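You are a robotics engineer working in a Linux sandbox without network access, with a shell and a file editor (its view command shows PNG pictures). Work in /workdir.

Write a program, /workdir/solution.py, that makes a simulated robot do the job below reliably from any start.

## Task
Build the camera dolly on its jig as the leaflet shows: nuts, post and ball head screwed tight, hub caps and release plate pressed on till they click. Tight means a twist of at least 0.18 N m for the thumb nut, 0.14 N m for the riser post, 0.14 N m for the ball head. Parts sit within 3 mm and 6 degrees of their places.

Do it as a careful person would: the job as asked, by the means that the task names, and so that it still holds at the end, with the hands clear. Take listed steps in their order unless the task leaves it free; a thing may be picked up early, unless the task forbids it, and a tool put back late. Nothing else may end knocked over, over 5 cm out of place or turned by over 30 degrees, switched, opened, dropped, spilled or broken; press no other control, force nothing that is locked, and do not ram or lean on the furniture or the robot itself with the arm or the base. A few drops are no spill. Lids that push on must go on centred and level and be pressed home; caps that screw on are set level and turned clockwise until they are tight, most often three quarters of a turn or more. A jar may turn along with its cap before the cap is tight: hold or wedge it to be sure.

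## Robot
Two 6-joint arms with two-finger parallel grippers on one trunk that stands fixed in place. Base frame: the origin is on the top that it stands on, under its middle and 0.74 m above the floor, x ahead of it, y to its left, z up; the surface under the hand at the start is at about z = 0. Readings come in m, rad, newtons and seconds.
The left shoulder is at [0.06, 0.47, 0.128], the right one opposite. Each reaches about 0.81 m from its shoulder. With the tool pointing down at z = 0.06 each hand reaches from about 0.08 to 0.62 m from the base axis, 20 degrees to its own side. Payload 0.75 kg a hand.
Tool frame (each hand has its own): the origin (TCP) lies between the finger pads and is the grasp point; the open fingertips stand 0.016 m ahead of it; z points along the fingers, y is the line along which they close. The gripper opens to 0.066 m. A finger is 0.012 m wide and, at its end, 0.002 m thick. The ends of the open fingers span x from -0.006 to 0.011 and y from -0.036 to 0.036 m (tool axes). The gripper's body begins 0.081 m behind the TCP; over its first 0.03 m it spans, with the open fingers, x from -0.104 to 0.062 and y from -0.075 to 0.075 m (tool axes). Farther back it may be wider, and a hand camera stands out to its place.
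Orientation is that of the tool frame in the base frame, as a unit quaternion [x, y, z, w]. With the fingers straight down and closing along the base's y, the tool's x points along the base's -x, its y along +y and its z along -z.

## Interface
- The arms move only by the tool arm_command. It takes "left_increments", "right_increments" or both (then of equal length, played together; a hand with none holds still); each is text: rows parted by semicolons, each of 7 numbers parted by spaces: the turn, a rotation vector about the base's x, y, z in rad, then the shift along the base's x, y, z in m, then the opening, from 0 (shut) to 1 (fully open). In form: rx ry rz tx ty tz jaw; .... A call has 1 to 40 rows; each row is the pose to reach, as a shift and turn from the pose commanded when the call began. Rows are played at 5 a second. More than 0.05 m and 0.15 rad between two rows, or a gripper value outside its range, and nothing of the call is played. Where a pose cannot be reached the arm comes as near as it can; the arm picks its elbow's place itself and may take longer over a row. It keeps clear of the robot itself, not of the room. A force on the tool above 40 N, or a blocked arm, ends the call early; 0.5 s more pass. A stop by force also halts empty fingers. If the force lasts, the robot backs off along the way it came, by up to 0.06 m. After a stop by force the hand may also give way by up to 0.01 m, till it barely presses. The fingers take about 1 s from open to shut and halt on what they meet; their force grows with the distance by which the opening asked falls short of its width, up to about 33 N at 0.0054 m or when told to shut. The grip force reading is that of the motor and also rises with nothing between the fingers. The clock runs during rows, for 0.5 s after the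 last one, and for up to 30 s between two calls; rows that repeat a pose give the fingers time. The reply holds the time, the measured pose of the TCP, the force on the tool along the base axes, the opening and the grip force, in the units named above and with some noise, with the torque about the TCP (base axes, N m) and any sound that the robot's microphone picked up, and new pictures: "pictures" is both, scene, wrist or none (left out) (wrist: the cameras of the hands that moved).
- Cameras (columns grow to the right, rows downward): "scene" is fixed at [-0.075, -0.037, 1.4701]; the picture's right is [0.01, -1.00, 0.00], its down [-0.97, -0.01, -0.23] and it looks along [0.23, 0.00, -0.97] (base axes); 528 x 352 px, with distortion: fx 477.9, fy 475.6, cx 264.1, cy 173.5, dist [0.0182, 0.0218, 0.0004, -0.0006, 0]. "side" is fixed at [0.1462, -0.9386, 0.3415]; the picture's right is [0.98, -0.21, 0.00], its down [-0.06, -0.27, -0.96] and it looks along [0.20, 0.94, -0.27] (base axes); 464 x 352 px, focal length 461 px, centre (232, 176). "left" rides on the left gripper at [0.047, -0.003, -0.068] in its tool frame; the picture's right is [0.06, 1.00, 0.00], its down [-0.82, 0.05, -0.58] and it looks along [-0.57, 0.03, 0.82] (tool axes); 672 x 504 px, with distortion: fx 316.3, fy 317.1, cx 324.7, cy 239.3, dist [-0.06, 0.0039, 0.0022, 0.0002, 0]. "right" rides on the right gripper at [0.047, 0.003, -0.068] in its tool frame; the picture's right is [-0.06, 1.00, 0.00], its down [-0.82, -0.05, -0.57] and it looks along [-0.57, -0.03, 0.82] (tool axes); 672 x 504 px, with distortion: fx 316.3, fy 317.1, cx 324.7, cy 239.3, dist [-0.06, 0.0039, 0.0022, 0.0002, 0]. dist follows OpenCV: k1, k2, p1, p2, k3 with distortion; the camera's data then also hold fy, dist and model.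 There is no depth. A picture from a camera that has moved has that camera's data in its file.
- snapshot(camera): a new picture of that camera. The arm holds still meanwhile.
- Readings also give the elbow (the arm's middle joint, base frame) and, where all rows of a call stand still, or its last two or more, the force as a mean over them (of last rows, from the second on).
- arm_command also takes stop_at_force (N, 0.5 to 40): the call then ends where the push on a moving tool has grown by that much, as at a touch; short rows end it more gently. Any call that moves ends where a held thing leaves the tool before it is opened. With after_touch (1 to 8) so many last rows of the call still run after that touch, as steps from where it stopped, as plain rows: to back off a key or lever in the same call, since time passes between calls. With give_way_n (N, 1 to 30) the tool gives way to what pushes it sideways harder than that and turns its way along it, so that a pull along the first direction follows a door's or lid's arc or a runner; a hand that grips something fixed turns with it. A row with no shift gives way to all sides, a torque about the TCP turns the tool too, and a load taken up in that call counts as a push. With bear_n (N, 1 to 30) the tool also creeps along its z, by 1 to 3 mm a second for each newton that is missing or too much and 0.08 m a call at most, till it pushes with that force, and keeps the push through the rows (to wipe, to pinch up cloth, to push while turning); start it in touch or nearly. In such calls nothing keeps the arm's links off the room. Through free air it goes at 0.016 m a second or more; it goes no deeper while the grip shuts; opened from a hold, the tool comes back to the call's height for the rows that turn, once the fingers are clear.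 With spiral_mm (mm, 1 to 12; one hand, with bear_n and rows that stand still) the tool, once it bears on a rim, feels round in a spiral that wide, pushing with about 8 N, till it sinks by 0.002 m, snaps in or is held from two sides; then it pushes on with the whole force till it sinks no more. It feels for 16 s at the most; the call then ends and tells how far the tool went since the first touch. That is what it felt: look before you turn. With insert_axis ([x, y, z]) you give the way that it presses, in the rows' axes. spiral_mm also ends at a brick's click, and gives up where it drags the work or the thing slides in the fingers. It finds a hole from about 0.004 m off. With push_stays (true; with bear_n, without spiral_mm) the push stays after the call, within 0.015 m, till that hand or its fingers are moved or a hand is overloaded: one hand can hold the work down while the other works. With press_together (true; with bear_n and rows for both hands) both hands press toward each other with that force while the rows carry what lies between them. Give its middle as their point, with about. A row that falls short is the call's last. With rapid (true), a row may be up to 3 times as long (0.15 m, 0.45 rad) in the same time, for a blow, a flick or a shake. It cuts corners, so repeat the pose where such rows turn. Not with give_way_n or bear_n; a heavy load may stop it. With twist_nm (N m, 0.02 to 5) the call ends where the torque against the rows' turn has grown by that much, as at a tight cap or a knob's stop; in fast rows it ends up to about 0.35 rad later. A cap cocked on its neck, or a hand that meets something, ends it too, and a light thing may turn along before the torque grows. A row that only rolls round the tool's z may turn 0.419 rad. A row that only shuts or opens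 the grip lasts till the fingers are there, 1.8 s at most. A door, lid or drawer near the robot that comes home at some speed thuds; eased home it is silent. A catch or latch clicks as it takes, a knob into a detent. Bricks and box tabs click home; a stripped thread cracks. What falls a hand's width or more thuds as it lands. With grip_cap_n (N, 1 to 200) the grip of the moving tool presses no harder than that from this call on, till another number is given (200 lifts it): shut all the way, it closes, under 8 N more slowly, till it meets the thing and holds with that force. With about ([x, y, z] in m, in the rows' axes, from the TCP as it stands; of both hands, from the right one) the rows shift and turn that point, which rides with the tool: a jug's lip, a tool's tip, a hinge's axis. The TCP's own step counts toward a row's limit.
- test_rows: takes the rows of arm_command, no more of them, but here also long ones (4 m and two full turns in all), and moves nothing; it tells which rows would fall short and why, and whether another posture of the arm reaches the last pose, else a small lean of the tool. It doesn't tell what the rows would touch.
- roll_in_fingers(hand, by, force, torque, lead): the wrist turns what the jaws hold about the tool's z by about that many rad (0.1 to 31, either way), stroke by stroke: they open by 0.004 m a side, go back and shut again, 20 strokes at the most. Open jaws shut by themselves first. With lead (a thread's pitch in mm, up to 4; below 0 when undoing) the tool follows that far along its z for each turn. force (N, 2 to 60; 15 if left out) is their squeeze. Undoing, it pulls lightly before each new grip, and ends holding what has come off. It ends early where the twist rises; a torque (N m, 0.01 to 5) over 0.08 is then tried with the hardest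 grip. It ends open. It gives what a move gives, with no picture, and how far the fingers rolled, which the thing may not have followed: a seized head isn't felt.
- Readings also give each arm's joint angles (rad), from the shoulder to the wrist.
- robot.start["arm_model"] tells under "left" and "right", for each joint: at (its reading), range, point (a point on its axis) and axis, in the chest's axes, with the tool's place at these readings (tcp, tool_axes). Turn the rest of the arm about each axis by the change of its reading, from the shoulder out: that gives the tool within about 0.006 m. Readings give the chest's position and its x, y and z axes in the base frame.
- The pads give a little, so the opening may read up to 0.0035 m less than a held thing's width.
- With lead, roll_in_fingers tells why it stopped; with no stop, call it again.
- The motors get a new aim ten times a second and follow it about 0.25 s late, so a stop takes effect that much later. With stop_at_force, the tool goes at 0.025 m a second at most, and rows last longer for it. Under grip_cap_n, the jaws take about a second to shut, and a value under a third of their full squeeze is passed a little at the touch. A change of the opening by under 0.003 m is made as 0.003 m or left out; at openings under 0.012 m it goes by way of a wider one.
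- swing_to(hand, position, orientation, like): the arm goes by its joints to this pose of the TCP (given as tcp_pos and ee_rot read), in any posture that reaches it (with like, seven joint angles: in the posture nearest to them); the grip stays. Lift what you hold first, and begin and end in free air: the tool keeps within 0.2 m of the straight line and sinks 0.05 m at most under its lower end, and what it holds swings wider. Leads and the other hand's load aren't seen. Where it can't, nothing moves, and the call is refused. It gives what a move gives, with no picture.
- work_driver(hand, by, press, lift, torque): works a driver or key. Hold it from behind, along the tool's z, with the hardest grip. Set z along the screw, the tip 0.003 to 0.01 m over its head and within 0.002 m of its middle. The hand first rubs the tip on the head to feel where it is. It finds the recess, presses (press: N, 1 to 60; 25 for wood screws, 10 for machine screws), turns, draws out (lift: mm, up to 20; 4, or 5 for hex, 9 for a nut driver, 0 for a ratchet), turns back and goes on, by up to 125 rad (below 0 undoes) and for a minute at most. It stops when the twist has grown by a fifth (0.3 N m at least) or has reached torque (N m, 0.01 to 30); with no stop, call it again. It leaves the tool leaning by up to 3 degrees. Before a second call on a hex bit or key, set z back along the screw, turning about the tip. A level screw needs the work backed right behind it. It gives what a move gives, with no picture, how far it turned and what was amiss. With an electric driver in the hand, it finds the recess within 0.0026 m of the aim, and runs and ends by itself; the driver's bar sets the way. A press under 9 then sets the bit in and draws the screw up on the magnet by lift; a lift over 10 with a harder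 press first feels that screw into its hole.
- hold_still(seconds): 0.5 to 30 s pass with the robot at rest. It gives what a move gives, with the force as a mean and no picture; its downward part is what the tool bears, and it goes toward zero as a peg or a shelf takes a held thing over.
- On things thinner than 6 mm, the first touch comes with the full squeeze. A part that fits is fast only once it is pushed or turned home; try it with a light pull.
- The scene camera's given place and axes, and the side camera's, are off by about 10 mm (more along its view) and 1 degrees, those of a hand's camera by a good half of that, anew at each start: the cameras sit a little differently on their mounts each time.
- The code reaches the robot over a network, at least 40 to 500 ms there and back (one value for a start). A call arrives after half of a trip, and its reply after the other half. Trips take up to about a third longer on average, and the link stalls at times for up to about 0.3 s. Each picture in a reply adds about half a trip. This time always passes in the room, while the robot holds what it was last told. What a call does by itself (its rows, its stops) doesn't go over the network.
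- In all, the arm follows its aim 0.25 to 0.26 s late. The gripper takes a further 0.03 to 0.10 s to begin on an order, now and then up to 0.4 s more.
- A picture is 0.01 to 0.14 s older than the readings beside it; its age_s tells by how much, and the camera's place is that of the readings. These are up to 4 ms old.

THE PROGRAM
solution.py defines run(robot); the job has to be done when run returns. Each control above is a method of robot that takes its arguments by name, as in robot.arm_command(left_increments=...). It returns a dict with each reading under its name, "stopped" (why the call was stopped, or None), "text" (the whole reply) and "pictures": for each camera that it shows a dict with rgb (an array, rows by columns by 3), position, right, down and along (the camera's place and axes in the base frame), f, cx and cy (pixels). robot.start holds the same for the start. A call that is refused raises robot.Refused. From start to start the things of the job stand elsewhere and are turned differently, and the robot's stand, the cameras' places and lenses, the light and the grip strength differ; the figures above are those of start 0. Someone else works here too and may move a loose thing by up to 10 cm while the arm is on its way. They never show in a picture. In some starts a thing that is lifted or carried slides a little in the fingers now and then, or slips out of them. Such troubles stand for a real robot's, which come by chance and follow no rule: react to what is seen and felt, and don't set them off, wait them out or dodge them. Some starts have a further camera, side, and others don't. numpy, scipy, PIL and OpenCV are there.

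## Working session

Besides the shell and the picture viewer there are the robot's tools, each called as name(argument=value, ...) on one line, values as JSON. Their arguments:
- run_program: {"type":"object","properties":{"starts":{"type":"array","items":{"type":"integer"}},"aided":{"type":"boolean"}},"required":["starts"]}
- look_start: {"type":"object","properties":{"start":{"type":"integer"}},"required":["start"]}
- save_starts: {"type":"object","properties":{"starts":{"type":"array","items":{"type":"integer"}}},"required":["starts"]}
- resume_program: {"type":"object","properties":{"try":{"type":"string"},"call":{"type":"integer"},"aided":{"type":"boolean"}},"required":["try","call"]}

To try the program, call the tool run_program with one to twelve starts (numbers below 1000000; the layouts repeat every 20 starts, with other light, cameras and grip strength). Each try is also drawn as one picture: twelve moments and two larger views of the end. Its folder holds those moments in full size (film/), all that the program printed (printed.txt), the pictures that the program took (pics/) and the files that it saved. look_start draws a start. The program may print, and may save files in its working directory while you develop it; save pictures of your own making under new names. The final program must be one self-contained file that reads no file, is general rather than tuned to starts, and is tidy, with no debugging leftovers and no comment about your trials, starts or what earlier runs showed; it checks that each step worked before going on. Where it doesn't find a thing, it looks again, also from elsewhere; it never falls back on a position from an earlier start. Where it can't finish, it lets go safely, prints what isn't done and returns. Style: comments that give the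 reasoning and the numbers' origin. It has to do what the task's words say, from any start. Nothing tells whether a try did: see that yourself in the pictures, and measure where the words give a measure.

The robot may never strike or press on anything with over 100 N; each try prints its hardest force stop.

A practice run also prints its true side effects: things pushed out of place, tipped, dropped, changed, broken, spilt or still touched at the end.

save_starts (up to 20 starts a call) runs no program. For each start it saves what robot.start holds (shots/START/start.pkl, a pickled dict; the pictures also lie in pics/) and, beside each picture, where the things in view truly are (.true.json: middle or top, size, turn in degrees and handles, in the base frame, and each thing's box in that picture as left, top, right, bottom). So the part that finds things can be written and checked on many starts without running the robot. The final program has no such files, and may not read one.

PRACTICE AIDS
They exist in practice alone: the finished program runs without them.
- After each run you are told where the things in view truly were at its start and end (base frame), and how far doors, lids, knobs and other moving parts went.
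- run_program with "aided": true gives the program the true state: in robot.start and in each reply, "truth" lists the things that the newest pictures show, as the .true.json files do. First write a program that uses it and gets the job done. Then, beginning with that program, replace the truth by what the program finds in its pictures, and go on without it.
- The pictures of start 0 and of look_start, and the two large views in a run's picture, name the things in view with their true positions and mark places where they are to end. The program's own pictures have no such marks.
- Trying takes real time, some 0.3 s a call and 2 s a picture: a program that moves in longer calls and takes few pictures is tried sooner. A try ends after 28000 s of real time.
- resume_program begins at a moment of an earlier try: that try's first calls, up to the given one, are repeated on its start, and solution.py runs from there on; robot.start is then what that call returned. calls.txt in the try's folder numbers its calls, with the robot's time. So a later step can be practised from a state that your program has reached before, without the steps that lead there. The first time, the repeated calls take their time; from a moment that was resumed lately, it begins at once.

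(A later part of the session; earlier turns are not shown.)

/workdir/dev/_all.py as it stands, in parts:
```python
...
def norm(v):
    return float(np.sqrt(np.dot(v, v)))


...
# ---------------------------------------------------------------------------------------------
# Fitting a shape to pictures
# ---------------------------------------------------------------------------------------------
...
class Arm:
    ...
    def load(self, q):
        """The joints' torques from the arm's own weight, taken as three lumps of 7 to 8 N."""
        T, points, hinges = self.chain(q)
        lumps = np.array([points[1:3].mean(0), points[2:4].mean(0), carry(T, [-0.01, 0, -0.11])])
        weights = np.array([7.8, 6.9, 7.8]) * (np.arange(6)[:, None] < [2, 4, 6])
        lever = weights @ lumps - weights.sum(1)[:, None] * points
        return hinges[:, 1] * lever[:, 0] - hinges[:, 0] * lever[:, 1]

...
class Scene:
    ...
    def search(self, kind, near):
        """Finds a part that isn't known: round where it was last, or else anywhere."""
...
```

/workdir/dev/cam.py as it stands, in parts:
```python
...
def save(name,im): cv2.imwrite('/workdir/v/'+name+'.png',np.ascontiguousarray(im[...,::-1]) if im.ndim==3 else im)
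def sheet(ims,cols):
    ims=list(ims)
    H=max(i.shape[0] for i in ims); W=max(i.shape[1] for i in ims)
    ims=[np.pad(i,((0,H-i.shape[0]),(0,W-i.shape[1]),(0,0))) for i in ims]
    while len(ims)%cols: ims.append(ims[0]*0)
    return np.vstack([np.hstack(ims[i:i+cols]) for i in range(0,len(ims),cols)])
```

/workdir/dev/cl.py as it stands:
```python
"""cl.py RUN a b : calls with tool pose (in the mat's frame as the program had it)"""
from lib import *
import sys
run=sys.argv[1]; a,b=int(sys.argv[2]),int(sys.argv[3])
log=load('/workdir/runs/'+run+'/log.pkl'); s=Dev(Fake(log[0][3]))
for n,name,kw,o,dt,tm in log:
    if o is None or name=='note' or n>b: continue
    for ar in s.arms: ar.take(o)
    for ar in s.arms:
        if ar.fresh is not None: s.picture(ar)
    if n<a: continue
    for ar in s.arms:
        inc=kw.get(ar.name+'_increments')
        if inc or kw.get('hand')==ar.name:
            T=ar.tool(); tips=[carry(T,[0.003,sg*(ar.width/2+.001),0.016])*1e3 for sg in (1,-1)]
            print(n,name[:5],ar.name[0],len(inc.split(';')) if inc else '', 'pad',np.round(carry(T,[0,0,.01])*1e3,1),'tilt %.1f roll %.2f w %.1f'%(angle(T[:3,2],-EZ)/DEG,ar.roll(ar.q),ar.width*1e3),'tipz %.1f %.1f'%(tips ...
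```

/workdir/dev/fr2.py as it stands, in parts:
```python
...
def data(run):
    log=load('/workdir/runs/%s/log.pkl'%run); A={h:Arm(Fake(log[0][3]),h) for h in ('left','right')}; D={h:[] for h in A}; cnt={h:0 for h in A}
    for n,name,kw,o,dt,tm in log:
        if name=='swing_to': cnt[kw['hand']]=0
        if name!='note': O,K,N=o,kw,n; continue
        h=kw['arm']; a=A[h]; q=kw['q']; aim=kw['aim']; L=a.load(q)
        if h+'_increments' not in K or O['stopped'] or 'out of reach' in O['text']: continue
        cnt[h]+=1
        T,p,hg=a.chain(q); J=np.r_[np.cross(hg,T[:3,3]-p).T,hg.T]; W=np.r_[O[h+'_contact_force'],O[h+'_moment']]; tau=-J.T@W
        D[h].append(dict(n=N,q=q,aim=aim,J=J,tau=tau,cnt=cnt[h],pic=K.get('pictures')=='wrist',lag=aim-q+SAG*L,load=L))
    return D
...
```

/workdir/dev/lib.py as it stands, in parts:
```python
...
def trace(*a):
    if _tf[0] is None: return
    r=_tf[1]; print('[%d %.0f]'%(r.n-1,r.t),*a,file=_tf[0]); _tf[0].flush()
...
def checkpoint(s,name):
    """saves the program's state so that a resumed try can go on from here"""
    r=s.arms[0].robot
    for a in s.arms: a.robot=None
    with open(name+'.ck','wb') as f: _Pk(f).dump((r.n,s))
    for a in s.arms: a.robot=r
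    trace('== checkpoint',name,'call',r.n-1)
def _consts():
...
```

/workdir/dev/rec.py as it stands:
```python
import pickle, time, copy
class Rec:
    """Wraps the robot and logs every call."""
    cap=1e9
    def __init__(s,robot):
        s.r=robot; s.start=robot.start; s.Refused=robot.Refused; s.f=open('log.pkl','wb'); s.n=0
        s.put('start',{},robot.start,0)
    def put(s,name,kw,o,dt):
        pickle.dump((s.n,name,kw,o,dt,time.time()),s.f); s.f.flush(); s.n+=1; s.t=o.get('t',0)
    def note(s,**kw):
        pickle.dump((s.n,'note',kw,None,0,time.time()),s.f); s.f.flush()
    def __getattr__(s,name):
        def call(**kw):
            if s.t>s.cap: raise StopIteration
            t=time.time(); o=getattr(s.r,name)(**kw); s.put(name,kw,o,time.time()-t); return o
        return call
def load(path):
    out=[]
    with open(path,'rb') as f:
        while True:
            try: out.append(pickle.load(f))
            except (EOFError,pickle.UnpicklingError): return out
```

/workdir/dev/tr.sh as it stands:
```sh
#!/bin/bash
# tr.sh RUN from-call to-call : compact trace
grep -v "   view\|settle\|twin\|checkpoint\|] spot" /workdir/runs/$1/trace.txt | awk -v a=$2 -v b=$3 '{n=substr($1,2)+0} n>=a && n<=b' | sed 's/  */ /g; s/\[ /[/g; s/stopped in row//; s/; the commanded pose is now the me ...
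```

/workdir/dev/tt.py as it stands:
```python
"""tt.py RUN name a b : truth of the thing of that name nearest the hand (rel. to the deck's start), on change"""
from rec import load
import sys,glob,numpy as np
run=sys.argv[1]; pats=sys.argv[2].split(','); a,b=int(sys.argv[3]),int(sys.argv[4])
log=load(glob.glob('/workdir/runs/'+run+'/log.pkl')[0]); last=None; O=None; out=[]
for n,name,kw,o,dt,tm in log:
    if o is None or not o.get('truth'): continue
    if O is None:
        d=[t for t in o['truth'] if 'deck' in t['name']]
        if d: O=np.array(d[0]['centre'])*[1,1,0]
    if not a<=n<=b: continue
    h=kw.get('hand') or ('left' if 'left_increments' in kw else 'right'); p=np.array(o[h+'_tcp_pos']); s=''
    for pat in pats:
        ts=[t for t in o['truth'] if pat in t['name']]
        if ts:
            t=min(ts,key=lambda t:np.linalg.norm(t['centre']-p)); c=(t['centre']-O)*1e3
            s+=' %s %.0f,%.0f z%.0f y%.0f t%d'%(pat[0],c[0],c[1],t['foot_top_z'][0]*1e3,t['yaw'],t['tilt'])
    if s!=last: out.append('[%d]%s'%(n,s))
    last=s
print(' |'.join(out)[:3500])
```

```bash
cd /workdir/dev; ./tr.sh 020_start2 170 262 135 | grep -v "grip \[" | grep -v "stroke\|tighten\|regrip\|above\| w 2" | head -100
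```

```text
[192 481] stop  10 (left hand): the torque grew by the amount asked
[200 490] plan wheel 0 0.9 left pick 0.2 slack 5.0 tilt 15 [4.96 150.25 36.78] None
[201 493] track wheel 0.84 0.84 [0.0 0.14 0.25 2.84 6.99 -0.44] tilt 89.9
[204 498] grabbed w 50.8 of 52.0 [-1.14 -0.08 1.97 0.6 1.9 -0.39] [-2.5 3.9 0.6]
[207 509] track wheel 0.79 0.79 [-0.23 -0.5 0.15 -2.92 3.53 0.94] tilt 84.6
[207 509] track wheel 0.79 0.79 [-0.23 -0.5 0.16 -3.05 6.72 1.47] tilt 84.6
[207 509] deck first 0.21 other 0.89
[207 509] deck 0.89 8 [0.0 0.1 -0.01 -1.55 -2.8 -5.48]
[207 509] track axle 0.59 0.59 [0.59 0.83 -0.0 -0.09 -0.0 4.97] tilt 5.7
[209 512] pushed to 27.8 [-0.28 -1.75 32.86] 0.7 [-10.5 14.0 -0.9]
[210 516] stirred to 27.8 [0.59 -4.12 32.94] 0.6 [-7.6 11.1 -2.0]
[211 520] stirred to 27.8 [2.4 -2.89 32.87] 0.6 [-6.5 11.4 -3.4]
[213 523] track wheel 0.79 0.79 [0.02 -0.01 0.02 0.26 3.08 0.7] tilt 83.9
[213 523] track wheel 0.79 0.79 [0.03 -0.01 0.03 0.39 5.64 1.04] tilt 83.9
[213 523] deck 0.34 112 [0.58 6.94 -0.0 -0.07 0.03 -3.04]
[213 523] track axle 0.44 0.44 [0.49 0.16 -0.0 -0.04 0.0 -8.69] tilt 0.0
[215 526] pushed to 27.8 [-1.84 1.05 26.91] 0.4 [-7.3 6.8 -1.1]
[216 528] pushed to 20.4 [-1.44 0.1 21.8] 0.0 [-7.3 8.4 -2.2]
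[217 529] pushed to 15.3 [-1.28 0.2 16.02] 0.1 [-7.5 8.5 -2.3]
[218 530] pushed to 9.5 [-1.3 -0.11 10.41] 0.1 [-7.1 8.1 -2.2]
[219 531] pushed to 3.9 [-1.29 0.09 4.1] 0.1 [-7.1 8.7 -3.6]
[220 533] pushed to -2.4 [-1.4 0.21 -2.14] 0.1 [-7.9 7.9 -3.2]
[222 536] deck 0.55 396 [0.39 6.79 0.02 -0.19 0.38 4.94]
[222 536] track axle 0.51 0.51 [0.42 0.0 -0.0 -0.01 0.0 -20.08] tilt 0.0
[222 536] track wheel 0.47 0.47 [0.05 0.11 -0.21 1.27 4.01 -6.07] tilt 89.9
[222 536] track wheel 0.46 0.46 [-0.02 -2.7 -0.34 5.41 7.91 -5.02] tilt 89.7
[222 536] track wheel 0.84 0.84 [0.32 -0.44 -0.71 -0.84 -1.93 2.32] tilt 90.2
[222 536] on seat wheel 0.84 [0.69 -2.58 0.22]
[224 542] deck 0.47 794 [0.58 6.79 0.03 -0.42 0.51 5.61]
[224 542] track axle 0.52 0.52 [0.27 0.19 0.02 0.07 -0.16 -21.73] tilt 0.0
[224 542] track wheel 0.55 0.55 [0.32 -2.21 0.05 -99.57 -18.56 -2.8] tilt 95.7
[224 542] track wheel 0.43 0.43 [-0.14 -2.25 0.01 31.58 17.32 -8.59] tilt 88.2
[224 542] track wheel 0.83 0.83 [-0.06 -0.22 -0.31 0.27 4.47 1.69] tilt 90.2
[224 542] on seat wheel 0.83 [0.38 -2.79 0.29]
[224 542] TROUBLE the wheel is not home
[225 547] deck 0.55 363 [0.47 6.77 0.03 -0.27 0.37 4.84]
[225 547] track axle 0.53 0.53 [0.31 -0.06 -0.0 -0.02 -0.0 -20.27] tilt 0.0
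[225 547] track wheel 0.54 0.54 [0.07 -1.77 0.64 -89.15 34.57 -3.93] tilt 95.2
[225 547] track wheel 0.47 0.47 [0.04 -2.57 -0.35 8.88 21.43 -4.69] tilt 89.5
[225 547] track wheel 0.85 0.85 [0.18 0.37 0.25 1.91 -6.04 -0.79] tilt 90.0
[225 547] on seat wheel 0.85 [0.66 -2.42 0.22]
[228 552] grabbed w 50.8 of 52.0 [0.15 -0.51 -0.13 -4.12 -7.44 -8.74] [-0.5 0.1 0.5]
[230 555] deck 0.55 384 [0.39 6.78 0.0 -0.26 0.28 6.11]
[230 555] track axle 0.52 0.52 [0.47 0.01 -0.0 -0.02 0.0 -20.52] tilt 0.0
[230 555] track wheel 0.45 0.45 [-0.02 -0.01 -0.34 9.89 17.1 -13.3] tilt 89.5
[230 555] track wheel 0.4 0.4 [0.08 -2.43 0.27 8.71 0.35 -1.93] tilt 89.5
[230 555] track wheel 0.85 0.85 [-0.16 -0.42 -0.05 -0.07 0.34 -8.85] tilt 90.0
[230 555] on seat wheel 0.85 [0.58 -2.85 0.29]
[232 561] deck 0.48 799 [0.6 6.78 0.03 -0.39 0.3 5.19]
[232 561] track axle 0.52 0.52 [0.29 0.34 0.01 0.05 -0.17 -20.73] tilt 0.0
[232 561] track wheel 0.52 0.52 [0.23 -2.35 0.12 -89.46 -4.15 -4.57] tilt 95.1
[232 561] track wheel 0.29 0.29 [0.04 -1.2 0.26 -8.37 21.98 0.96] tilt 90.5
[232 561] track wheel 0.83 0.83 [-0.08 -0.3 -0.26 -1.96 10.79 1.82] tilt 90.2
[232 561] on seat wheel 0.83 [0.32 -3.15 0.24]
[232 561] TROUBLE the wheel is not home
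[232 561] plan wheel 0 -1.5 left pick 1.0 slack 5.0 tilt 15 [69.6 50.34 49.78] None
[233 567] track wheel 0.85 0.85 [0.07 0.0 0.38 2.45 0.72 -0.45] tilt 90.0
[236 572] grabbed w 50.8 of 52.0 [0.04 0.27 0.72 -1.44 -7.36 -4.01] [-4.3 4.3 0.5]
[238 577] track wheel 0.75 0.75 [-0.16 0.18 0.62 -21.51 6.25 2.81] tilt 91.9
[238 577] track wheel 0.75 0.75 [-0.16 0.17 0.62 -21.35 9.92 2.84] tilt 91.9
[238 577] deck 0.15 14 [0.6 6.8 -0.0 -0.0 0.0 6.92]
[238 577] track axle 0.12 0.12 [0.09 -0.08 -0.0 0.0 0.0 -2.49] tilt 0.0
[240 581] pushed to 27.8 [-4.39 -7.38 29.9] 0.8 [-4.0 9.8 1.3]
[242 584] track wheel 0.76 0.76 [0.01 0.18 0.71 -59.69 9.44 -2.9] tilt 94.0
[242 584] track wheel 0.76 0.76 [0.0 0.17 0.7 -60.25 12.34 -3.16] tilt 94.0
[242 584] deck 0.02 8 [0.6 6.68 0.0 0.0 0.0 5.57]
[242 584] track axle 0.35 0.35 [0.01 -0.91 -0.0 -0.01 -0.0 11.45] tilt 0.0
[244 588] pushed to 27.8 [-5.42 -6.65 30.99] 0.4 [-5.3 10.7 2.7]
[246 590] track wheel 0.76 0.76 [-0.03 0.11 0.33 -26.66 3.3 -2.18] tilt 92.1
[246 590] track wheel 0.76 0.76 [-0.02 0.11 0.33 -27.07 5.7 -2.54] tilt 92.2
[246 590] deck 0.0 0 [0.6 6.78 0.0 0.0 -0.0 5.19]
[246 590] track axle 0.22 0.22 [-0.16 0.14 -0.0 -0.0 -0.0 5.67] tilt 0.0
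[248 594] pushed to 27.8 [-5.88 -6.04 30.98] 0.3 [-6.5 10.9 3.7]
[248 594] TROUBLE the wheel does not go on
[250 601] stop  17 (left hand): the held thing left the tool
[251 602] TROUBLE the left arm was stopped:  17 (left hand): the held thing left the tool
[254 610] deck first 0.21 other 0.33
[254 610] deck 0.21 186 [0.31 7.44 -0.0 -0.05 0.0 7.01]
[254 610] plan wheel 0 0.7 left pick 0.2 slack 5.0 tilt 15 [5.02 220.45 37.07] None
[255 619] track wheel 0.0 0.0 [-1.19 0.31 -0.19 32.64 -1.09 -29.78] tilt 88.2
[255 619] TROUBLE the wheel is not where it was
[257 626] deck first 0.25 other 0.28
[257 626] deck 0.25 385 [0.87 7.48 0.0 -0.21 -0.08 -15.87]
```

```bash
cd /workdir/dev; python3 tt.py 020_start2 deck 0 262 | cut -c1-140 | head -24; ./tr.sh 020_start2 40 200 120 | grep -v "grip \[\|tighten\|track\| deck" | tail -62
```

```text
[0] d 0,0 z33 y-90 t0 |[3] |[4] d 0,0 z33 y-90 t0 |[7] |[11] d 0,0 z33 y-90 t0 |[13] |[17] d 0,0 z33 y-90 t0 |[30] |[31] d 0,0 z33 y-90 t0 |
[42 167] pushed to -3.0 [-0.37 -0.17 -0.34] 0.1 [3.6 -6.8 8.0]
[44 171] on seat axle 0.75 [0.98 -0.39 1.21]
[44 171] plan thumb nut 1 8.8 right pick 1.1 slack 5.0 tilt 35 [23.16 -414.95 13.87] [-42.0 -115.0 11.0]
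[48 186] grabbed w 26.4 of 28.0 [-0.86 0.4 1.0 5.16 -4.4 7.87] [-0.8 0.5 0.9]
[51 197] down [-0.18 -1.1 0.65 3.45 -2.34 -0.36] [-0.5 1.2 3.6]
[53 201] plan thumb nut 0 1.6 right pick 0.1 slack 5.0 tilt 0 [-41.67 -115.82 17.95] None
[57 211] grabbed w 26.4 of 28.0 [-0.09 -0.31 0.83 2.01 -1.5 8.43] [-0.5 -1.5 -0.3]
[60 222] pushed to 7.0 [-0.02 -0.85 6.07] 2.3 [-6.1 -5.9 0.3]
[61 223] pushed to 3.5 [0.05 -0.58 5.97] 2.0 [-10.5 -11.9 -1.0]
[63 227] stroke -2.54 to 2.94 twist 0.04 spun 5.5 False [-2.2 -0.3 -0.8] w 26.4 out 4.0
[65 230] above [-0.12 -0.33 -8.77]
[68 236] w 27.2 [0.36 -0.21 1.56] [3.2 5.2 -0.3] 0.0
[70 240] stroke -2.95 to 2.94 twist 0.01 spun 11.4 False [-0.3 -1.9 -0.1] w 26.8 out 4.6
[72 243] above [-1.48 0.52 1.0]
[76 250] w 27.2 [1.42 0.47 3.3] [-4.4 -6.0 -0.3] 0.01
[78 255] stroke -2.96 to 2.93 twist 0.04 spun 17.3 False [3.0 3.0 0.2] w 26.8 out 2.4
[80 258] above [0.12 -0.79 2.45]
[83 264] w 27.2 [1.21 0.46 4.02] [-8.7 -10.0 -1.1] 0.05
[85 268] stroke -2.95 to 2.94 twist 0.06 spun 23.1 False [-2.2 -3.1 -0.2] w 27.2 out 1.8
[87 271] above [-0.19 -0.26 -1.63]
[90 277] w 27.2 [0.15 -0.21 -0.33] [6.9 5.4 1.3] 0.04
[92 282] stroke -2.96 to 2.93 twist 0.05 spun 29.0 False [4.2 2.7 3.2] w 27.2 out 1.1
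[94 284] above [-0.44 -1.16 0.25]
[99 293] w 26.8 [-1.48 -1.58 -3.12] [8.0 9.1 4.6] -0.0
[101 298] stroke -2.96 to 2.93 twist 0.11 spun 34.9 False [-5.0 -6.4 0.6] w 26.8 out 0.9
[103 301] above [0.34 0.29 1.15]
[107 308] w 27.2 [1.08 0.06 -1.03] [7.5 9.5 5.1] 0.01
[109 310] stroke -2.96 to -0.72 twist 0.08 spun 37.2 False [-8.0 -9.7 1.1] w 26.8 out -0.4
[111 315] stop  7 (right hand): the torque grew by the amount asked
[112 315] stroke -0.72 to 0.04 twist 0.01 spun 37.9 True [3.6 4.4 0.0] w 26.4 out 1.0
[120 324] plan thumb nut 1 8.5 left pick 1.7 slack 5.0 tilt 45 [28.14 414.31 14.39] [-118.0 55.0 11.0]
[124 341] grabbed w 26.4 of 28.0 [1.18 -0.83 -0.33 -5.33 -1.57 1.8] [-2.5 -1.3 -0.3]
[127 353] down [1.77 -0.45 0.27 0.33 -2.07 -3.39] [-0.4 -1.0 3.8]
[129 357] plan thumb nut 0 -2.3 left pick 0.0 slack 5.0 tilt 0 [-115.49 54.4 17.92] None
[133 368] grabbed w 26.4 of 28.0 [-0.38 0.13 -0.43 4.14 3.77 1.13] [0.5 -1.8 -0.5]
[136 378] pushed to 7.0 [1.03 -0.02 10.84] 1.8 [-6.5 13.9 -0.9]
[137 382] stirred to 6.3 [1.06 -1.5 10.76] 1.9 [6.9 -14.3 4.7]
[138 385] stirred to 6.3 [0.66 1.45 6.66] 1.5 [-0.2 -2.9 -2.4]
[139 386] pushed to 3.5 [0.73 1.4 6.68] 1.5 [-6.9 13.5 0.8]
[141 391] stroke -2.43 to 2.94 twist 0.07 spun 5.4 False [2.5 -7.4 6.5] w 26.8 out 2.9
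[143 393] above [2.3 -0.11 0.94]
[147 400] w 27.2 [0.83 -1.23 3.06] [1.4 -4.1 1.3] -0.01
[149 405] stroke -2.94 to 2.94 twist 0.07 spun 11.2 False [-3.0 4.5 -2.1] w 26.8 out 3.5
[151 408] above [1.69 -0.86 -2.86]
[154 414] w 27.2 [1.0 -1.49 4.32] [1.9 -5.8 2.8] 0.01
[156 419] stroke -2.95 to 2.95 twist 0.05 spun 17.1 False [-1.9 4.3 0.4] w 26.8 out 3.0
[158 421] above [1.27 0.87 -4.21]
[162 428] w 27.2 [0.81 -0.48 -5.24] [3.9 -10.3 2.3] -0.13
[165 432] w 27.2 [0.23 1.81 -3.22] [1.4 -5.7 0.6] -0.01
[167 437] stroke -2.95 to 2.94 twist 0.02 spun 23.0 False [1.8 -7.6 7.5] w 26.8 out 3.5
[169 440] above [1.77 0.03 0.36]
[173 447] w 27.2 [0.53 0.08 1.22] [-1.4 1.7 -0.2] 0.01
[175 451] stroke -2.95 to 2.94 twist 0.03 spun 28.9 False [6.2 -14.8 10.1] w 26.8 out -0.0
[177 454] above [0.49 0.75 -4.36]
[180 460] w 27.2 [0.51 1.18 -1.39] [5.2 -12.0 7.0] -0.04
[182 464] stroke -2.95 to 2.94 twist 0.02 spun 34.8 False [-0.1 -3.3 1.1] w 26.8 out 1.0
[184 467] above [1.29 0.61 -0.5]
[188 474] w 27.2 [0.79 -1.62 -0.41] [-2.4 4.3 0.1] -0.01
[190 477] stroke -2.95 to -0.6 twist 0.02 spun 37.2 False [-8.9 16.1 0.3] w 26.8 out 0.1
[192 481] stop  10 (left hand): the torque grew by the amount asked
[193 482] stroke -0.59 to 0.61 twist -0.01 spun 38.4 True [-5.0 11.6 -0.4] w 26.4 out 0.8
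[200 490] plan wheel 0 0.9 left pick 0.2 slack 5.0 tilt 15 [4.96 150.25 36.78] None
```

```bash
cd /workdir/dev; cat tt.py; python3 - <<'E'
from lib import *
log=load('../runs/020_start2/log.pkl'); last=None
for n,name,kw,o,dt,tm in log:
    if o is None or n>262: continue
    t=[x for x in o.get('truth',[]) if 'deck' in x['name']]
    if t:
        s=(tuple(t[0]['centre']),t[0]['yaw'],t[0].get('tilt'))
        if s!=last: print(n,s,end='; ')
        last=s
E
python3 cl.py 020_start2 193 209 | cut -c1-140
```

```text
"""tt.py RUN name a b : truth of the thing of that name nearest the hand (rel. to the deck's start), on change"""
from rec import load
import sys,glob,numpy as np
run=sys.argv[1]; pats=sys.argv[2].split(','); a,b=int(sys.argv[3]),int(sys.argv[4])
log=load(glob.glob('/workdir/runs/'+run+'/log.pkl')[0]); last=None; O=None; out=[]
for n,name,kw,o,dt,tm in log:
    if o is None or not o.get('truth'): continue
    if O is None:
        d=[t for t in o['truth'] if 'deck' in t['name']]
        if d: O=np.array(d[0]['centre'])*[1,1,0]
    if not a<=n<=b: continue
    h=kw.get('hand') or ('left' if 'left_increments' in kw else 'right'); p=np.array(o[h+'_tcp_pos']); s=''
    for pat in pats:
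        ts=[t for t in o['truth'] if pat in t['name']]
        if ts:
            t=min(ts,key=lambda t:np.linalg.norm(t['centre']-p)); c=(t['centre']-O)*1e3
            s+=' %s %.0f,%.0f z%.0f y%.0f t%d'%(pat[0],c[0],c[1],t['foot_top_z'][0]*1e3,t['yaw'],t['tilt'])
    if s!=last: out.append('[%d]%s'%(n,s))
    last=s
print(' |'.join(out)[:3500])
0 ((0.365, -0.025, 0.051), -90.0, 0); 60 ((0.365, -0.026, 0.051), -90.0, 1); 61 ((0.365, -0.025, 0.051), -90.0, 1); 62 ((0.365, -0.025, 0.051), -90.0, 0); 63 ((0.365, -0.025, 0.051), -91.0, 0); 70 ((0.365, -0.026, 0.051), -91.0, 1); 71 ((0.365, -0.025, 0.051), -91.0, 0); 76 ((0.365, -0.025, 0.052), -91.0, 0); 77 ((0.365, -0.025, 0.051), -91.0, 0); 78 ((0.365, -0.025, 0.051), -91.0, 1); 79 ((0.365, -0.025, 0.051), -91.0, 0); 112 ((0.365, -0.025, 0.052), -91.0, 0); 113 ((0.365, -0.025, 0.051), -91.0, 0); 149 ((0.365, -0.025, 0.051), -91.0, 1); 150 ((0.365, -0.025, 0.051), -91.0, 0); 156 ((0.365, -0.025, 0.052), -91.0, 1); 157 ((0.365, -0.025, 0.051), -91.0, 0); 190 ((0.366, -0.026, 0.052), -90.0, 2); 192 ((0.365, -0.026, 0.051), -90.0, 0); 193 ((0.365, -0.025, 0.052), -90.0, 1); 194 ((0.365, -0.026, 0.052), -90.0, 0); 195 ((0.365, -0.025, 0.051), -90.0, 0); 197 ((0.365, -0.025, 0.051), -91.0, 0); 237 ((0.342, -0.027, 0.052), -86.0, 1); 238 ((0.37, 0.015, 0.059), -91.0, 4); 239 ((0.37, 0.016, 0.059), -91.0, 6); 240 ((0.35, 0.007, 0.06), -89.0, 6); 241 ((0.35, 0.007, 0.059), -88.0, 4); 242 ((0.348, 0.009, 0.059), -86.0, 6); 244 ((0.347, 0.003, 0.06), -91.0, 3); 245 ((0.346, 0.003, 0.06), -90.0, 3); 246 ((0.346, 0.005, 0.06), -87.0, 7); 247 ((0.346, 0.005, 0.06), -87.0, 6); 248 ((0.345, 0.0, 0.06), -91.0, 3); 249 ((0.345, -0.001, 0.06), -92.0, 3); 250 ((0.329, 0.129, 0.035), -134.0, 2); 193 swing l  pad [-66.90   3.60  68.00] tilt 5.9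 roll 0.61 w 26.4 tipz 62.3 62.5 F [-5.00 12.00 -0.00] tw -0.01 
194 arm_c l 1 pad [-66.90   3.20  66.90] tilt 5.9 roll 0.61 w 26.4 tipz 61.1 61.3 F [ 1.00 -5.00  1.00] tw -0.05 
195 arm_c l 1 pad [-66.50   4.60  65.90] tilt 6.2 roll 0.66 w 26.4 tipz 60.1 60.4 F [ 3.00 -9.00  8.00] tw 0.16 
196 arm_c l 1 pad [-66.30   4.70  65.90] tilt 6.2 roll 0.73 w 26.4 tipz 60.0 60.5 F [ 2.00 -7.00  3.00] tw 0.26 
197 arm_c l 1 pad [-66.10   4.70  65.90] tilt 6.1 roll 0.79 w 26.4 tipz 59.9 60.6 F [ 1.00 -4.00  2.00] tw 0.28 
198 arm_c l 1 pad [-66.00   4.70  65.80] tilt 6.1 roll 0.86 w 26.4 tipz 59.7 60.6 F [ 2.00 -7.00  5.00] tw 0.34 
199 arm_c l 4 pad [-66.00   4.20  70.00] tilt 6.0 roll 0.86 w 38.4 tipz 63.7 65.0 F [-6.00  9.00 -2.00] tw -0.05 
200 arm_c l 8 pad [-67.30  -1.20 113.00] tilt 3.4 roll 0.87 w 38.4 tipz 107.6 106.7 F [  6.00 -13.00   2.00] tw -0.05 
201 arm_c l 8 pad [  4.50 137.00  79.90] tilt 15.0 roll 0.62 w 62.4 tipz 74.9 74.8 F [ 7.00 -9.00 -0.00] tw -0.01 
202 arm_c l 7 pad [  5.60 148.50  37.50] tilt 15.0 roll 0.62 w 62.4 tipz 32.4 32.7 F [ 1.00 -1.00  3.00] tw -0.01 
203 arm_c l 2 pad [  4.20 147.80  36.00] tilt 15.0 roll 0.62 w 62.4 tipz 30.7 31.3 F [-1.00  1.00  2.00] tw 0.03 
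204 arm_c l 4 pad [  3.80 147.90  36.30] tilt 15.1 roll 0.62 w 50.8 tipz 31.1 31.6 F [-2.00  4.00  1.00] tw -0.00 
205 arm_c l 4 pad [  3.50 147.60  62.80] tilt 15.4 roll 0.64 w 50.8 tipz 57.4 58.2 F [-1.00  0.00 -5.00] tw -0.00 
206 arm_c l 40 pad [72.70 93.00 60.40] tilt 9.5 roll -2.29 w 50.8 tipz 54.8 55.2 F [ 1.00 -1.00  2.00] tw 0.02 
207 arm_c l 1 pad [72.50 92.90 60.00] tilt 9.5 roll -2.29 w 50.8 tipz 54.3 54.8 F [ 2.00 -1.00  2.00] tw 0.03 
208 arm_c l 1 pad [71.90 93.10 58.10] tilt 9.3 roll -2.29 w 51.2 tipz 52.5 52.8 F [-4.00  4.00  0.00] tw 0.01 
209 arm_c l 5 pad [72.20 80.50 58.30] tilt 8.5 roll -2.33 w 51.2 tipz 52.4 53.2 F [-10.00  14.00  -1.00] tw -0.07 
```

```bash
cd /workdir/dev; grep " deck " ../runs/020_start2/trace.txt | head -16 | sed 's/  */ /g' | cut -c1-90; python3 - <<'E'
import re,cv2,numpy as np
from cam import save,sheet
k=0; ims=[]
for l in open('../runs/020_start2/trace.txt'):
    if '  track ' in l or re.search(r'deck \d',l):
        k+=1; n=int(l[1:].split()[0])
        if 'deck' in l and n in (44,59,135,207,213,222): ims.append(cv2.resize(cv2.imread('../runs/020_start2/o%03d.jpg'%k)[...,::-1],(450,450)))
save('a',sheet(ims,3))
E
```

```text
[16 70] deck 0.56 1508 [-0.11 -0.28 0.02 0.97 0.61 2.21]
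[22 124] deck 0.59 228 [-0.36 -0.27 -0.00 -0.10 0.25 -6.90]
[29 135] deck 0.63 356 [ 0.16 0.08 0.10 0.15 1.43 -3.13]
[36 157] deck 0.60 432 [ 0.24 -0.01 0.03 0.31 -0.48 -1.20]
[44 171] deck 0.63 539 [ 0.36 0.20 -0.04 0.22 -0.12 -0.84]
[59 220] deck 0.47 267 [-0.29 -0.02 -0.01 -0.03 -0.20 -5.05]
[135 374] deck first 0.38 other 0.53
[135 374] deck 0.53 399 [ 0.57 5.12 0.62 99.58 -10.84 -27.15]
[207 509] deck first 0.21 other 0.89
[207 509] deck 0.89 8 [ 0.00 0.10 -0.01 -1.55 -2.80 -5.48]
[213 523] deck 0.34 112 [ 0.58 6.94 -0.00 -0.07 0.03 -3.04]
[222 536] deck 0.55 396 [ 0.39 6.79 0.02 -0.19 0.38 4.94]
[224 542] deck 0.47 794 [ 0.58 6.79 0.03 -0.42 0.51 5.61]
[225 547] deck 0.55 363 [ 0.47 6.77 0.03 -0.27 0.37 4.84]
[230 555] deck 0.55 384 [ 0.39 6.78 0.00 -0.26 0.28 6.11]
[232 561] deck 0.48 799 [ 0.60 6.78 0.03 -0.39 0.30 5.19]
```

View /workdir/v/a.png

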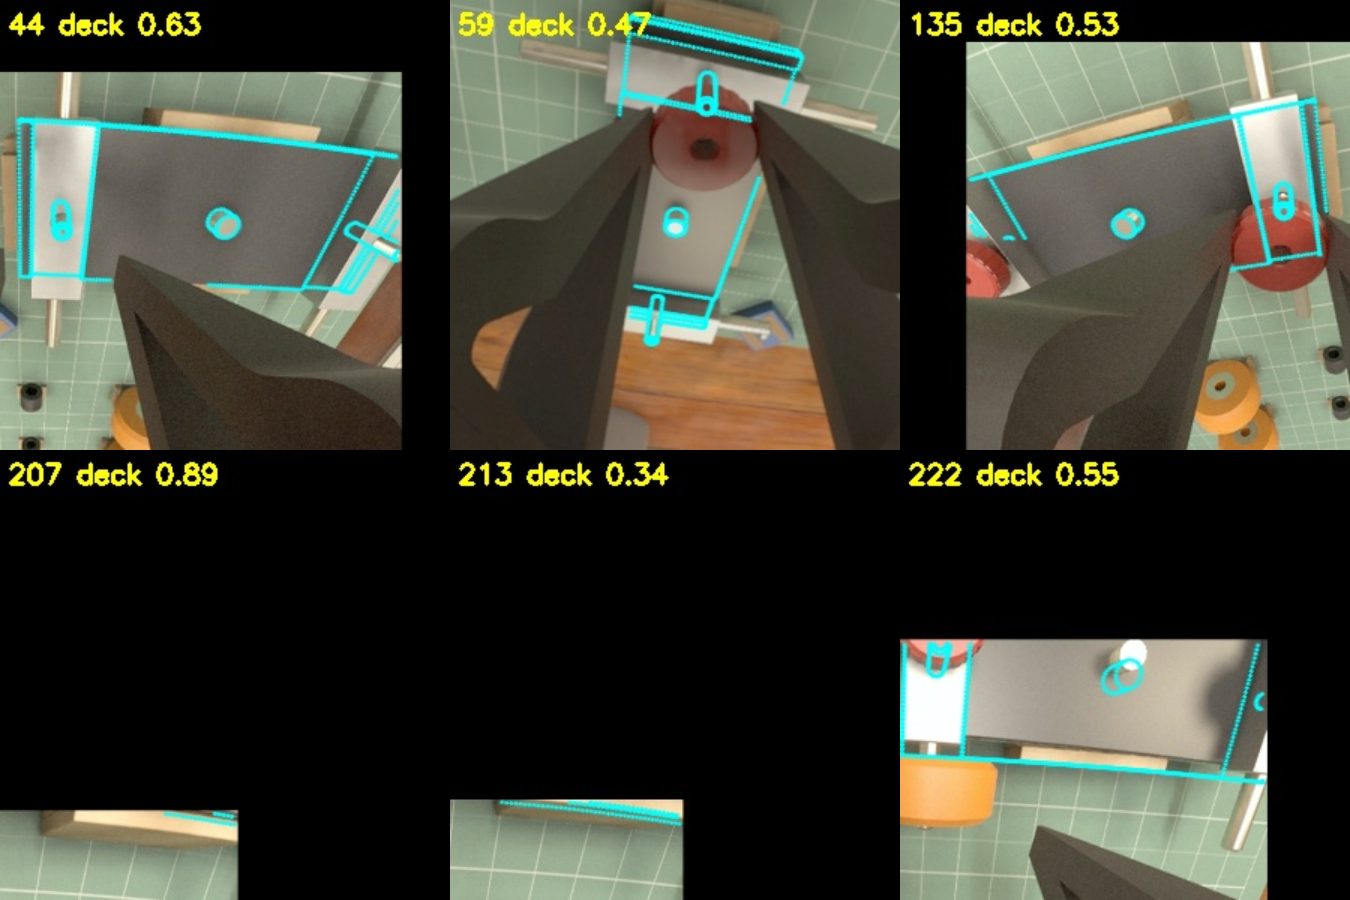

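```bash
cd /workdir/dev; grep "checkpoint c0[4-9]" ../runs/020_start11/trace.txt | awk '{print $NF}' | tr '\n' ' '; ./tr.sh 020_start11 296 376 125 | grep -v "grip \[\|tighten\|stirred" | awk '{k=$1 $3 $4; if(k!=p)print; p=k}' | tail -62;  python3 tt.py 020_start11 wheel 300 376 | cut -c1-900
```

```text
206 221 282 307 [300 733] pushed to 27.8 [-0.55 0.15 27.69] 0.2 [-2.1 5.3 0.0]
[301 734] pushed to 21.2 [-1.09 -0.43 21.25] 0.3 [-2.4 6.1 -0.8]
[302 736] pushed to 14.7 [-1.04 -0.4 14.7] 0.3 [-1.9 6.8 -2.1]
[303 737] pushed to 8.2 [-1.13 -0.2 7.78] 0.2 [-3.1 5.6 -2.3]
[304 738] pushed to 1.3 [-1.37 -0.2 1.46] 0.2 [-2.3 6.4 -2.1]
[305 739] pushed to -3.0 [-1.24 0.14 -0.75] 0.7 [-3.1 12.5 -0.4]
[307 743] deck 0.54 255 [0.42 1.1 -0.0 -0.25 -0.12 -9.56]
[307 743] track axle 0.71 0.71 [-0.42 -1.98 -0.01 -0.06 0.02 22.02] tilt 0.0
[307 743] track wheel 0.86 0.86 [0.13 -0.34 0.27 -11.61 -5.06 -1.42] tilt 89.3
[307 743] on seat wheel 0.86 [0.54 -0.34 0.67]
[307 743] plan wheel 0 1.8 right pick 0.3 slack 5.0 tilt 15 [5.0 -149.96 36.85] None
[310 758] track wheel 0.84 0.84 [-0.05 0.12 0.18 0.95 0.52 -2.8] tilt 90.0
[316 767] grabbed w 50.7 of 52.0 [-0.42 2.46 -1.92 6.19 -43.82 22.72] [-0.8 0.8 1.0]
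[318 771] track wheel 0.81 0.81 [-0.25 0.61 0.14 -4.77 -2.19 -18.0] tilt 90.2
[318 771] deck 0.64 285 [0.65 0.39 -0.03 -1.07 0.59 3.54]
[318 771] track axle 0.71 0.71 [-0.59 -0.39 -0.0 0.14 0.11 6.31] tilt 0.1
[320 775] pushed to 27.8 [-3.05 -0.29 31.35] 1.0 [-4.7 -20.9 0.8]
[324 786] track wheel 0.4 0.4 [0.27 -0.27 -0.62 35.87 3.29 11.25] tilt 88.6
[324 786] deck 0.72 257 [0.03 0.35 0.0 0.01 0.22 -18.32]
[324 786] track axle 0.68 0.68 [-0.55 0.5 0.0 0.04 0.04 0.23] tilt 0.0
[326 790] pushed to 27.8 [-2.31 -0.75 32.7] 1.0 [-5.8 -26.3 0.3]
[329 797] track wheel 0.48 0.48 [0.13 0.03 -0.34 2.13 0.84 4.46] tilt 89.9
[329 797] deck 0.77 189 [0.18 0.37 0.0 -0.04 -0.09 -19.71]
[329 797] track axle 0.63 0.63 [-0.62 0.45 0.01 0.01 0.09 -0.34] tilt 0.0
[331 802] pushed to 27.8 [-2.74 -0.95 30.72] 1.5 [-5.6 -20.4 0.8]
[333 807] pushed to 19.5 [-1.86 -0.84 25.28] 3.2 [-7.7 -25.8 5.3]
[335 815] TROUBLE the wheel does not go on
[339 823] deck 0.64 174 [0.26 0.11 -0.0 -0.3 0.08 -23.29]
[339 823] track axle 0.72 0.72 [-0.45 0.37 -0.0 0.04 0.01 0.97] tilt 0.0
[339 823] track wheel 0.0 0.0 [0.12 0.08 -0.02 1.46 6.99 -1.41] tilt 89.9
[339 823] on seat wheel 0.12 [3.51 23.63 3.57]
[339 823] TROUBLE the wheel is not where it was
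[342 836] deck 0.61 452 [0.05 0.17 -0.01 0.11 0.44 -19.54]
[342 836] plan wheel 0 2.3 right pick 1.8 slack 5.0 tilt 45 [-69.14 -91.41 22.02] None
[346 860] track wheel 0.81 0.81 [0.17 -0.13 0.09 4.75 -1.33 17.98] tilt 0.2
[348 864] grabbed w 51.4 of 52.0 [1.69 3.5 -0.41 26.15 -16.32 -11.72] [0.5 0.4 0.2]
[350 874] track wheel 0.72 0.72 [0.02 -0.32 -0.76 6.28 7.79 -17.15] tilt 90.4
[350 874] deck 0.87 114 [0.37 0.4 -0.0 -0.05 -0.11 -18.56]
[350 874] track axle 0.57 0.57 [-0.48 0.43 -0.0 0.09 -0.03 -3.52] tilt 0.0
[352 878] pushed to 27.8 [-5.67 -1.3 32.1] 0.9 [-6.5 -17.6 3.0]
[354 881] track wheel 0.51 0.51 [-0.03 0.45 0.25 39.9 -4.01 -5.61] tilt 92.0
[354 881] deck 0.87 99 [0.4 0.46 0.0 -0.06 -0.01 -17.42]
[354 881] track axle 0.55 0.55 [-0.49 0.46 0.0 0.06 -0.02 -3.51] tilt 0.0
[356 885] pushed to 27.8 [-5.33 0.91 31.38] 0.9 [-6.0 -15.8 1.7]
[358 890] pushed to 19.6 [-5.67 1.23 22.13] 0.9 [-7.7 -17.2 3.8]
[360 893] track wheel 0.33 0.33 [-0.03 0.26 -0.14 4.72 -0.29 -2.41] tilt 89.9
[360 893] TROUBLE the wheel in the fingers cannot be made out
[363 910] track wheel 0.3 0.3 [0.07 -0.27 -0.24 -5.08 0.56 -1.0] tilt 95.9
[363 910] TROUBLE something lies where a part was to be set down
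[365 919] track wheel 0.32 0.32 [0.24 -0.15 -0.12 -3.97 -2.85 0.87] tilt 95.9
[365 919] TROUBLE something lies where a part was to be set down
[367 928] track wheel 0.3 0.3 [0.05 -0.29 -0.15 -4.78 0.4 -1.68] tilt 96.1
[367 928] TROUBLE something lies where a part was to be set down
[369 937] track wheel 0.32 0.32 [0.22 -0.18 0.0 -4.22 -1.66 2.11] tilt 95.7
[369 937] TROUBLE something lies where a part was to be set down
[371 950] track wheel 0.2 0.2 [-0.38 -0.02 0.0 8.0 3.22 2.05] tilt 96.5
[371 950] TROUBLE something lies where a part was to be set down
[373 963] track wheel 0.19 0.19 [0.28 0.13 -0.02 -4.05 -1.89 -0.75] tilt 96.1
[373 963] TROUBLE something lies where a part was to be set down
[375 976] track wheel 0.19 0.19 [-0.3 -0.16 -0.05 4.81 0.21 2.73] tilt 96.0
[375 976] TROUBLE something lies where a part was to be set down
[375 976] Traceback (most recent call last):
[300] w -68,74 z22 y6 t90 |[301] w -68,68 z23 y5 t90 |[302] w -68,61 z23 y5 t90 |[303] w -68,54 z23 y3 t90 |[304] w -68,48 z23 y2 t90 |[305] w -68,46 z23 y-7 t90 |[306] w -68,46 z22 y1 t90 |[308] w 68,47 z19 y1 t90 |[309] w 5,-150 z11 y0 t90 |[316] w 5,-149 z11 y-1 t90 |[317] w 5,-149 z34 y-7 t90 |[318] w -67,-92 z16 y0 t90 |[319] w -67,-92 z14 y-1 t90 |[320] w -66,-77 z15 y-2 t89 |[321] w -65,-76 z13 y13 t93 |[322] w -63,-76 z8 y28 t97 |[323] w -63,-86 z6 y28 t97 |[324] w -68,-95 z12 y29 t97 |[325] w -67,-96 z12 y30 t97 |[326] w -69,-76 z17 y4 t91 |[327] w -66,-76 z13 y18 t94 |[328] w -66,-84 z8 y18 t94 |[329] w -68,-91 z14 y22 t95 |[331] w -69,-76 z12 y28 t99 |[332] w -68,-72 z11 y52 t111 |[333] w -68,-72 z11 y54 t112 |[334] w -68,-72 z11 y57 t114 |[335] w -68,-72 z11 y60 t116 |[336] w -68,-72 z11 y59 t116 |[337] w -69,-91 z11 y66 t180 |[341] w -67,48 z21 y-1 t90 |[342] w -69,-91 z11 y
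```

```bash
cd /workdir/dev; cat > pv.py <<'E'
"""pv.py RUN n... : wrist pictures of these calls"""
from rec import load
import sys,cv2,numpy as np
from cam import save,sheet
ns=[int(x) for x in sys.argv[2:]]; ims=[]
for n,name,kw,o,dt,tm in load('/workdir/runs/%s/log.pkl'%sys.argv[1]):
    if n in ns and o is not None:
        for p in (o.get('pictures') or {}).values():
            im=cv2.resize((255*(p['rgb']/255.)**0.7).astype(np.uint8),None,fx=.65,fy=.65,interpolation=cv2.INTER_AREA); cv2.putText(im,str(n),(5,22),0,0.7,(255,255,0),2); ims.append(im)
save('a',sheet(ims,min(3,len(ims))))
E
python3 pv.py 020_start11 318 324 350 360 363 373; python3 tt.py 020_start11 wheel 342 376 | cut -c1-700
```

```text
[342] w -69,-91 z11 y66 t180 |[343] w 69,46 z19 y-1 t90 |[345] w -67,48 z21 y-1 t90 |[346] w -69,-91 z11 y66 t180 |[348] w -67,-88 z11 y65 t179 |[349] w -56,-88 z25 y65 t179 |[350] w -70,-89 z13 y178 t90 |[351] w -71,-89 z13 y178 t90 |[352] w -68,-76 z11 y178 t87 |[353] w -70,-84 z5 y178 t87 |[354] w -71,-90 z10 y178 t87 |[355] w -71,-90 z11 y178 t87 |[356] w -71,-76 z11 y177 t86 |[357] w -71,-72 z12 y163 t58 |[358] w -71,-71 z12 y162 t56 |[359] w -72,-88 z8 y162 t56 |[360] w -71,-95 z13 y161 t56 |[361] w -72,-95 z14 y161 t55 |[362] w -55,-309 z63 y-34 t58 |[363] w -42,-332 z46 y-22 t48 |[364] w -41,-332 z45 y-22 t48 |[365] w -115,-269 z45 y23 t48 |[366] w -115,-268 z44 y24 t48 |[367] w 2,-3
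```

View /workdir/v/a.png

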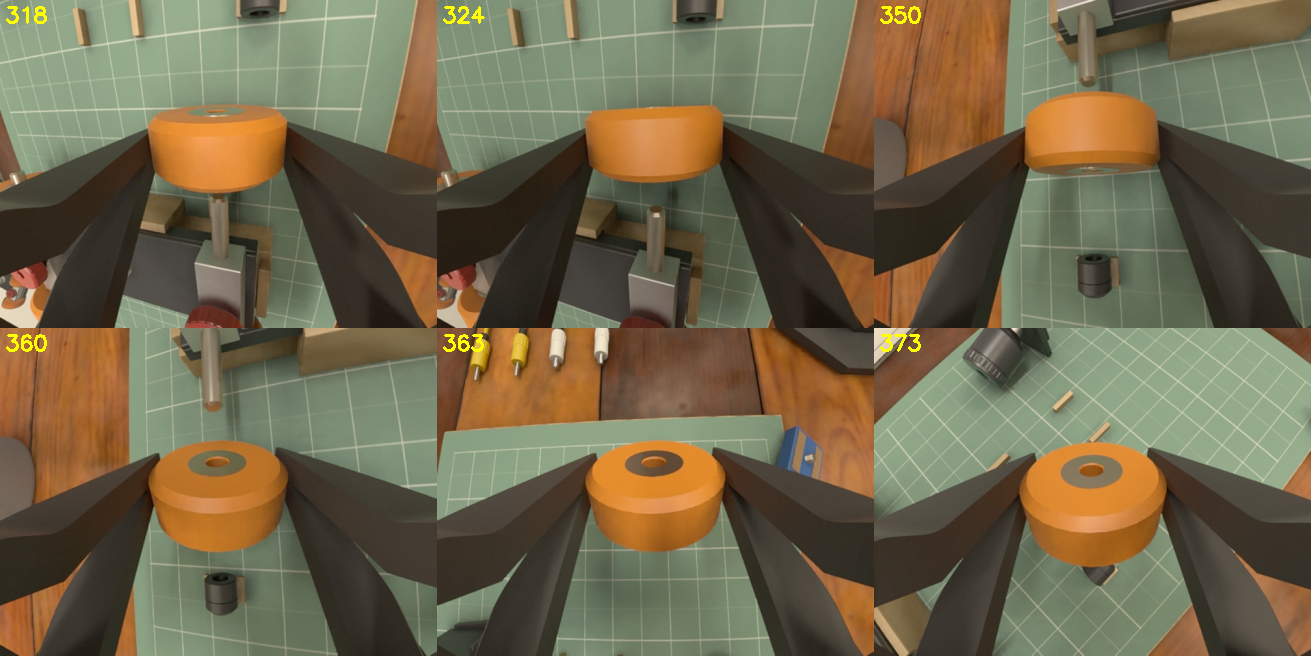

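```bash
cd /workdir/dev; grep "checkpoint c0[4-9]\|checkpoint c1\|TROUBLE" ../runs/020_start17/trace.txt | sed 's/== checkpoint//; s/call.*//; s/TROUBLE//' | cut -c1-60 | tr '\n' ' '; echo; python3 - <<'E'
from lib import *
log=load('../runs/020_start17/log.pkl'); last=None
for n,name,kw,o,dt,tm in log:
    if o is None: continue
    t=[x for x in o.get('truth',[]) if 'deck' in x['name']]
    if t:
        s=np.array(t[0]['centre'])*1e3
        if last is None or norm(s-last)>2.5: print(n,s.round(),t[0]['yaw'],t[0]['tilt'],end='; '); last=s
E
```

```text
[188 440]  c04  [204 474]  c05  [220 503]  c06  [245 569]  the wheel does not go on [272 635]  the wheel does not go on [299 703]  the wheel does not go on [327 763]  c07  [342 790]  c08  [359 833]  c09  [375 865]  c10  [400 910]  the hub cap did not click [400 910]  there is no way to take the hub cap to its place [436 1090]  c11  [436 1090]  there is no way to take the hub cap to its place [469 1264]  the hub cap does not go on [471 1277]  something lies where a part was to be set down [473 1286]  something lies where a part was to be set down [494 1344]  the hub cap did not click [494 1344]  there is no way to take the hub cap to its place [497 1353]  there is no way to take the hub cap to its place [499 1378]  there is no way to take the hub cap to its place 
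0 [315.00 -75.00  51.00] -90.0 0; 462 [ 310.00 -200.00   54.00] -87.0 8; 463 [ 309.00 -195.00   57.00] -88.0 13; 464 [ 309.00 -196.00   54.00] -88.0 7; 465 [ 297.00 -203.00   52.00] -86.0 2; 468 [ 293.00 -208.00   51.00] -85.0 0; 
```

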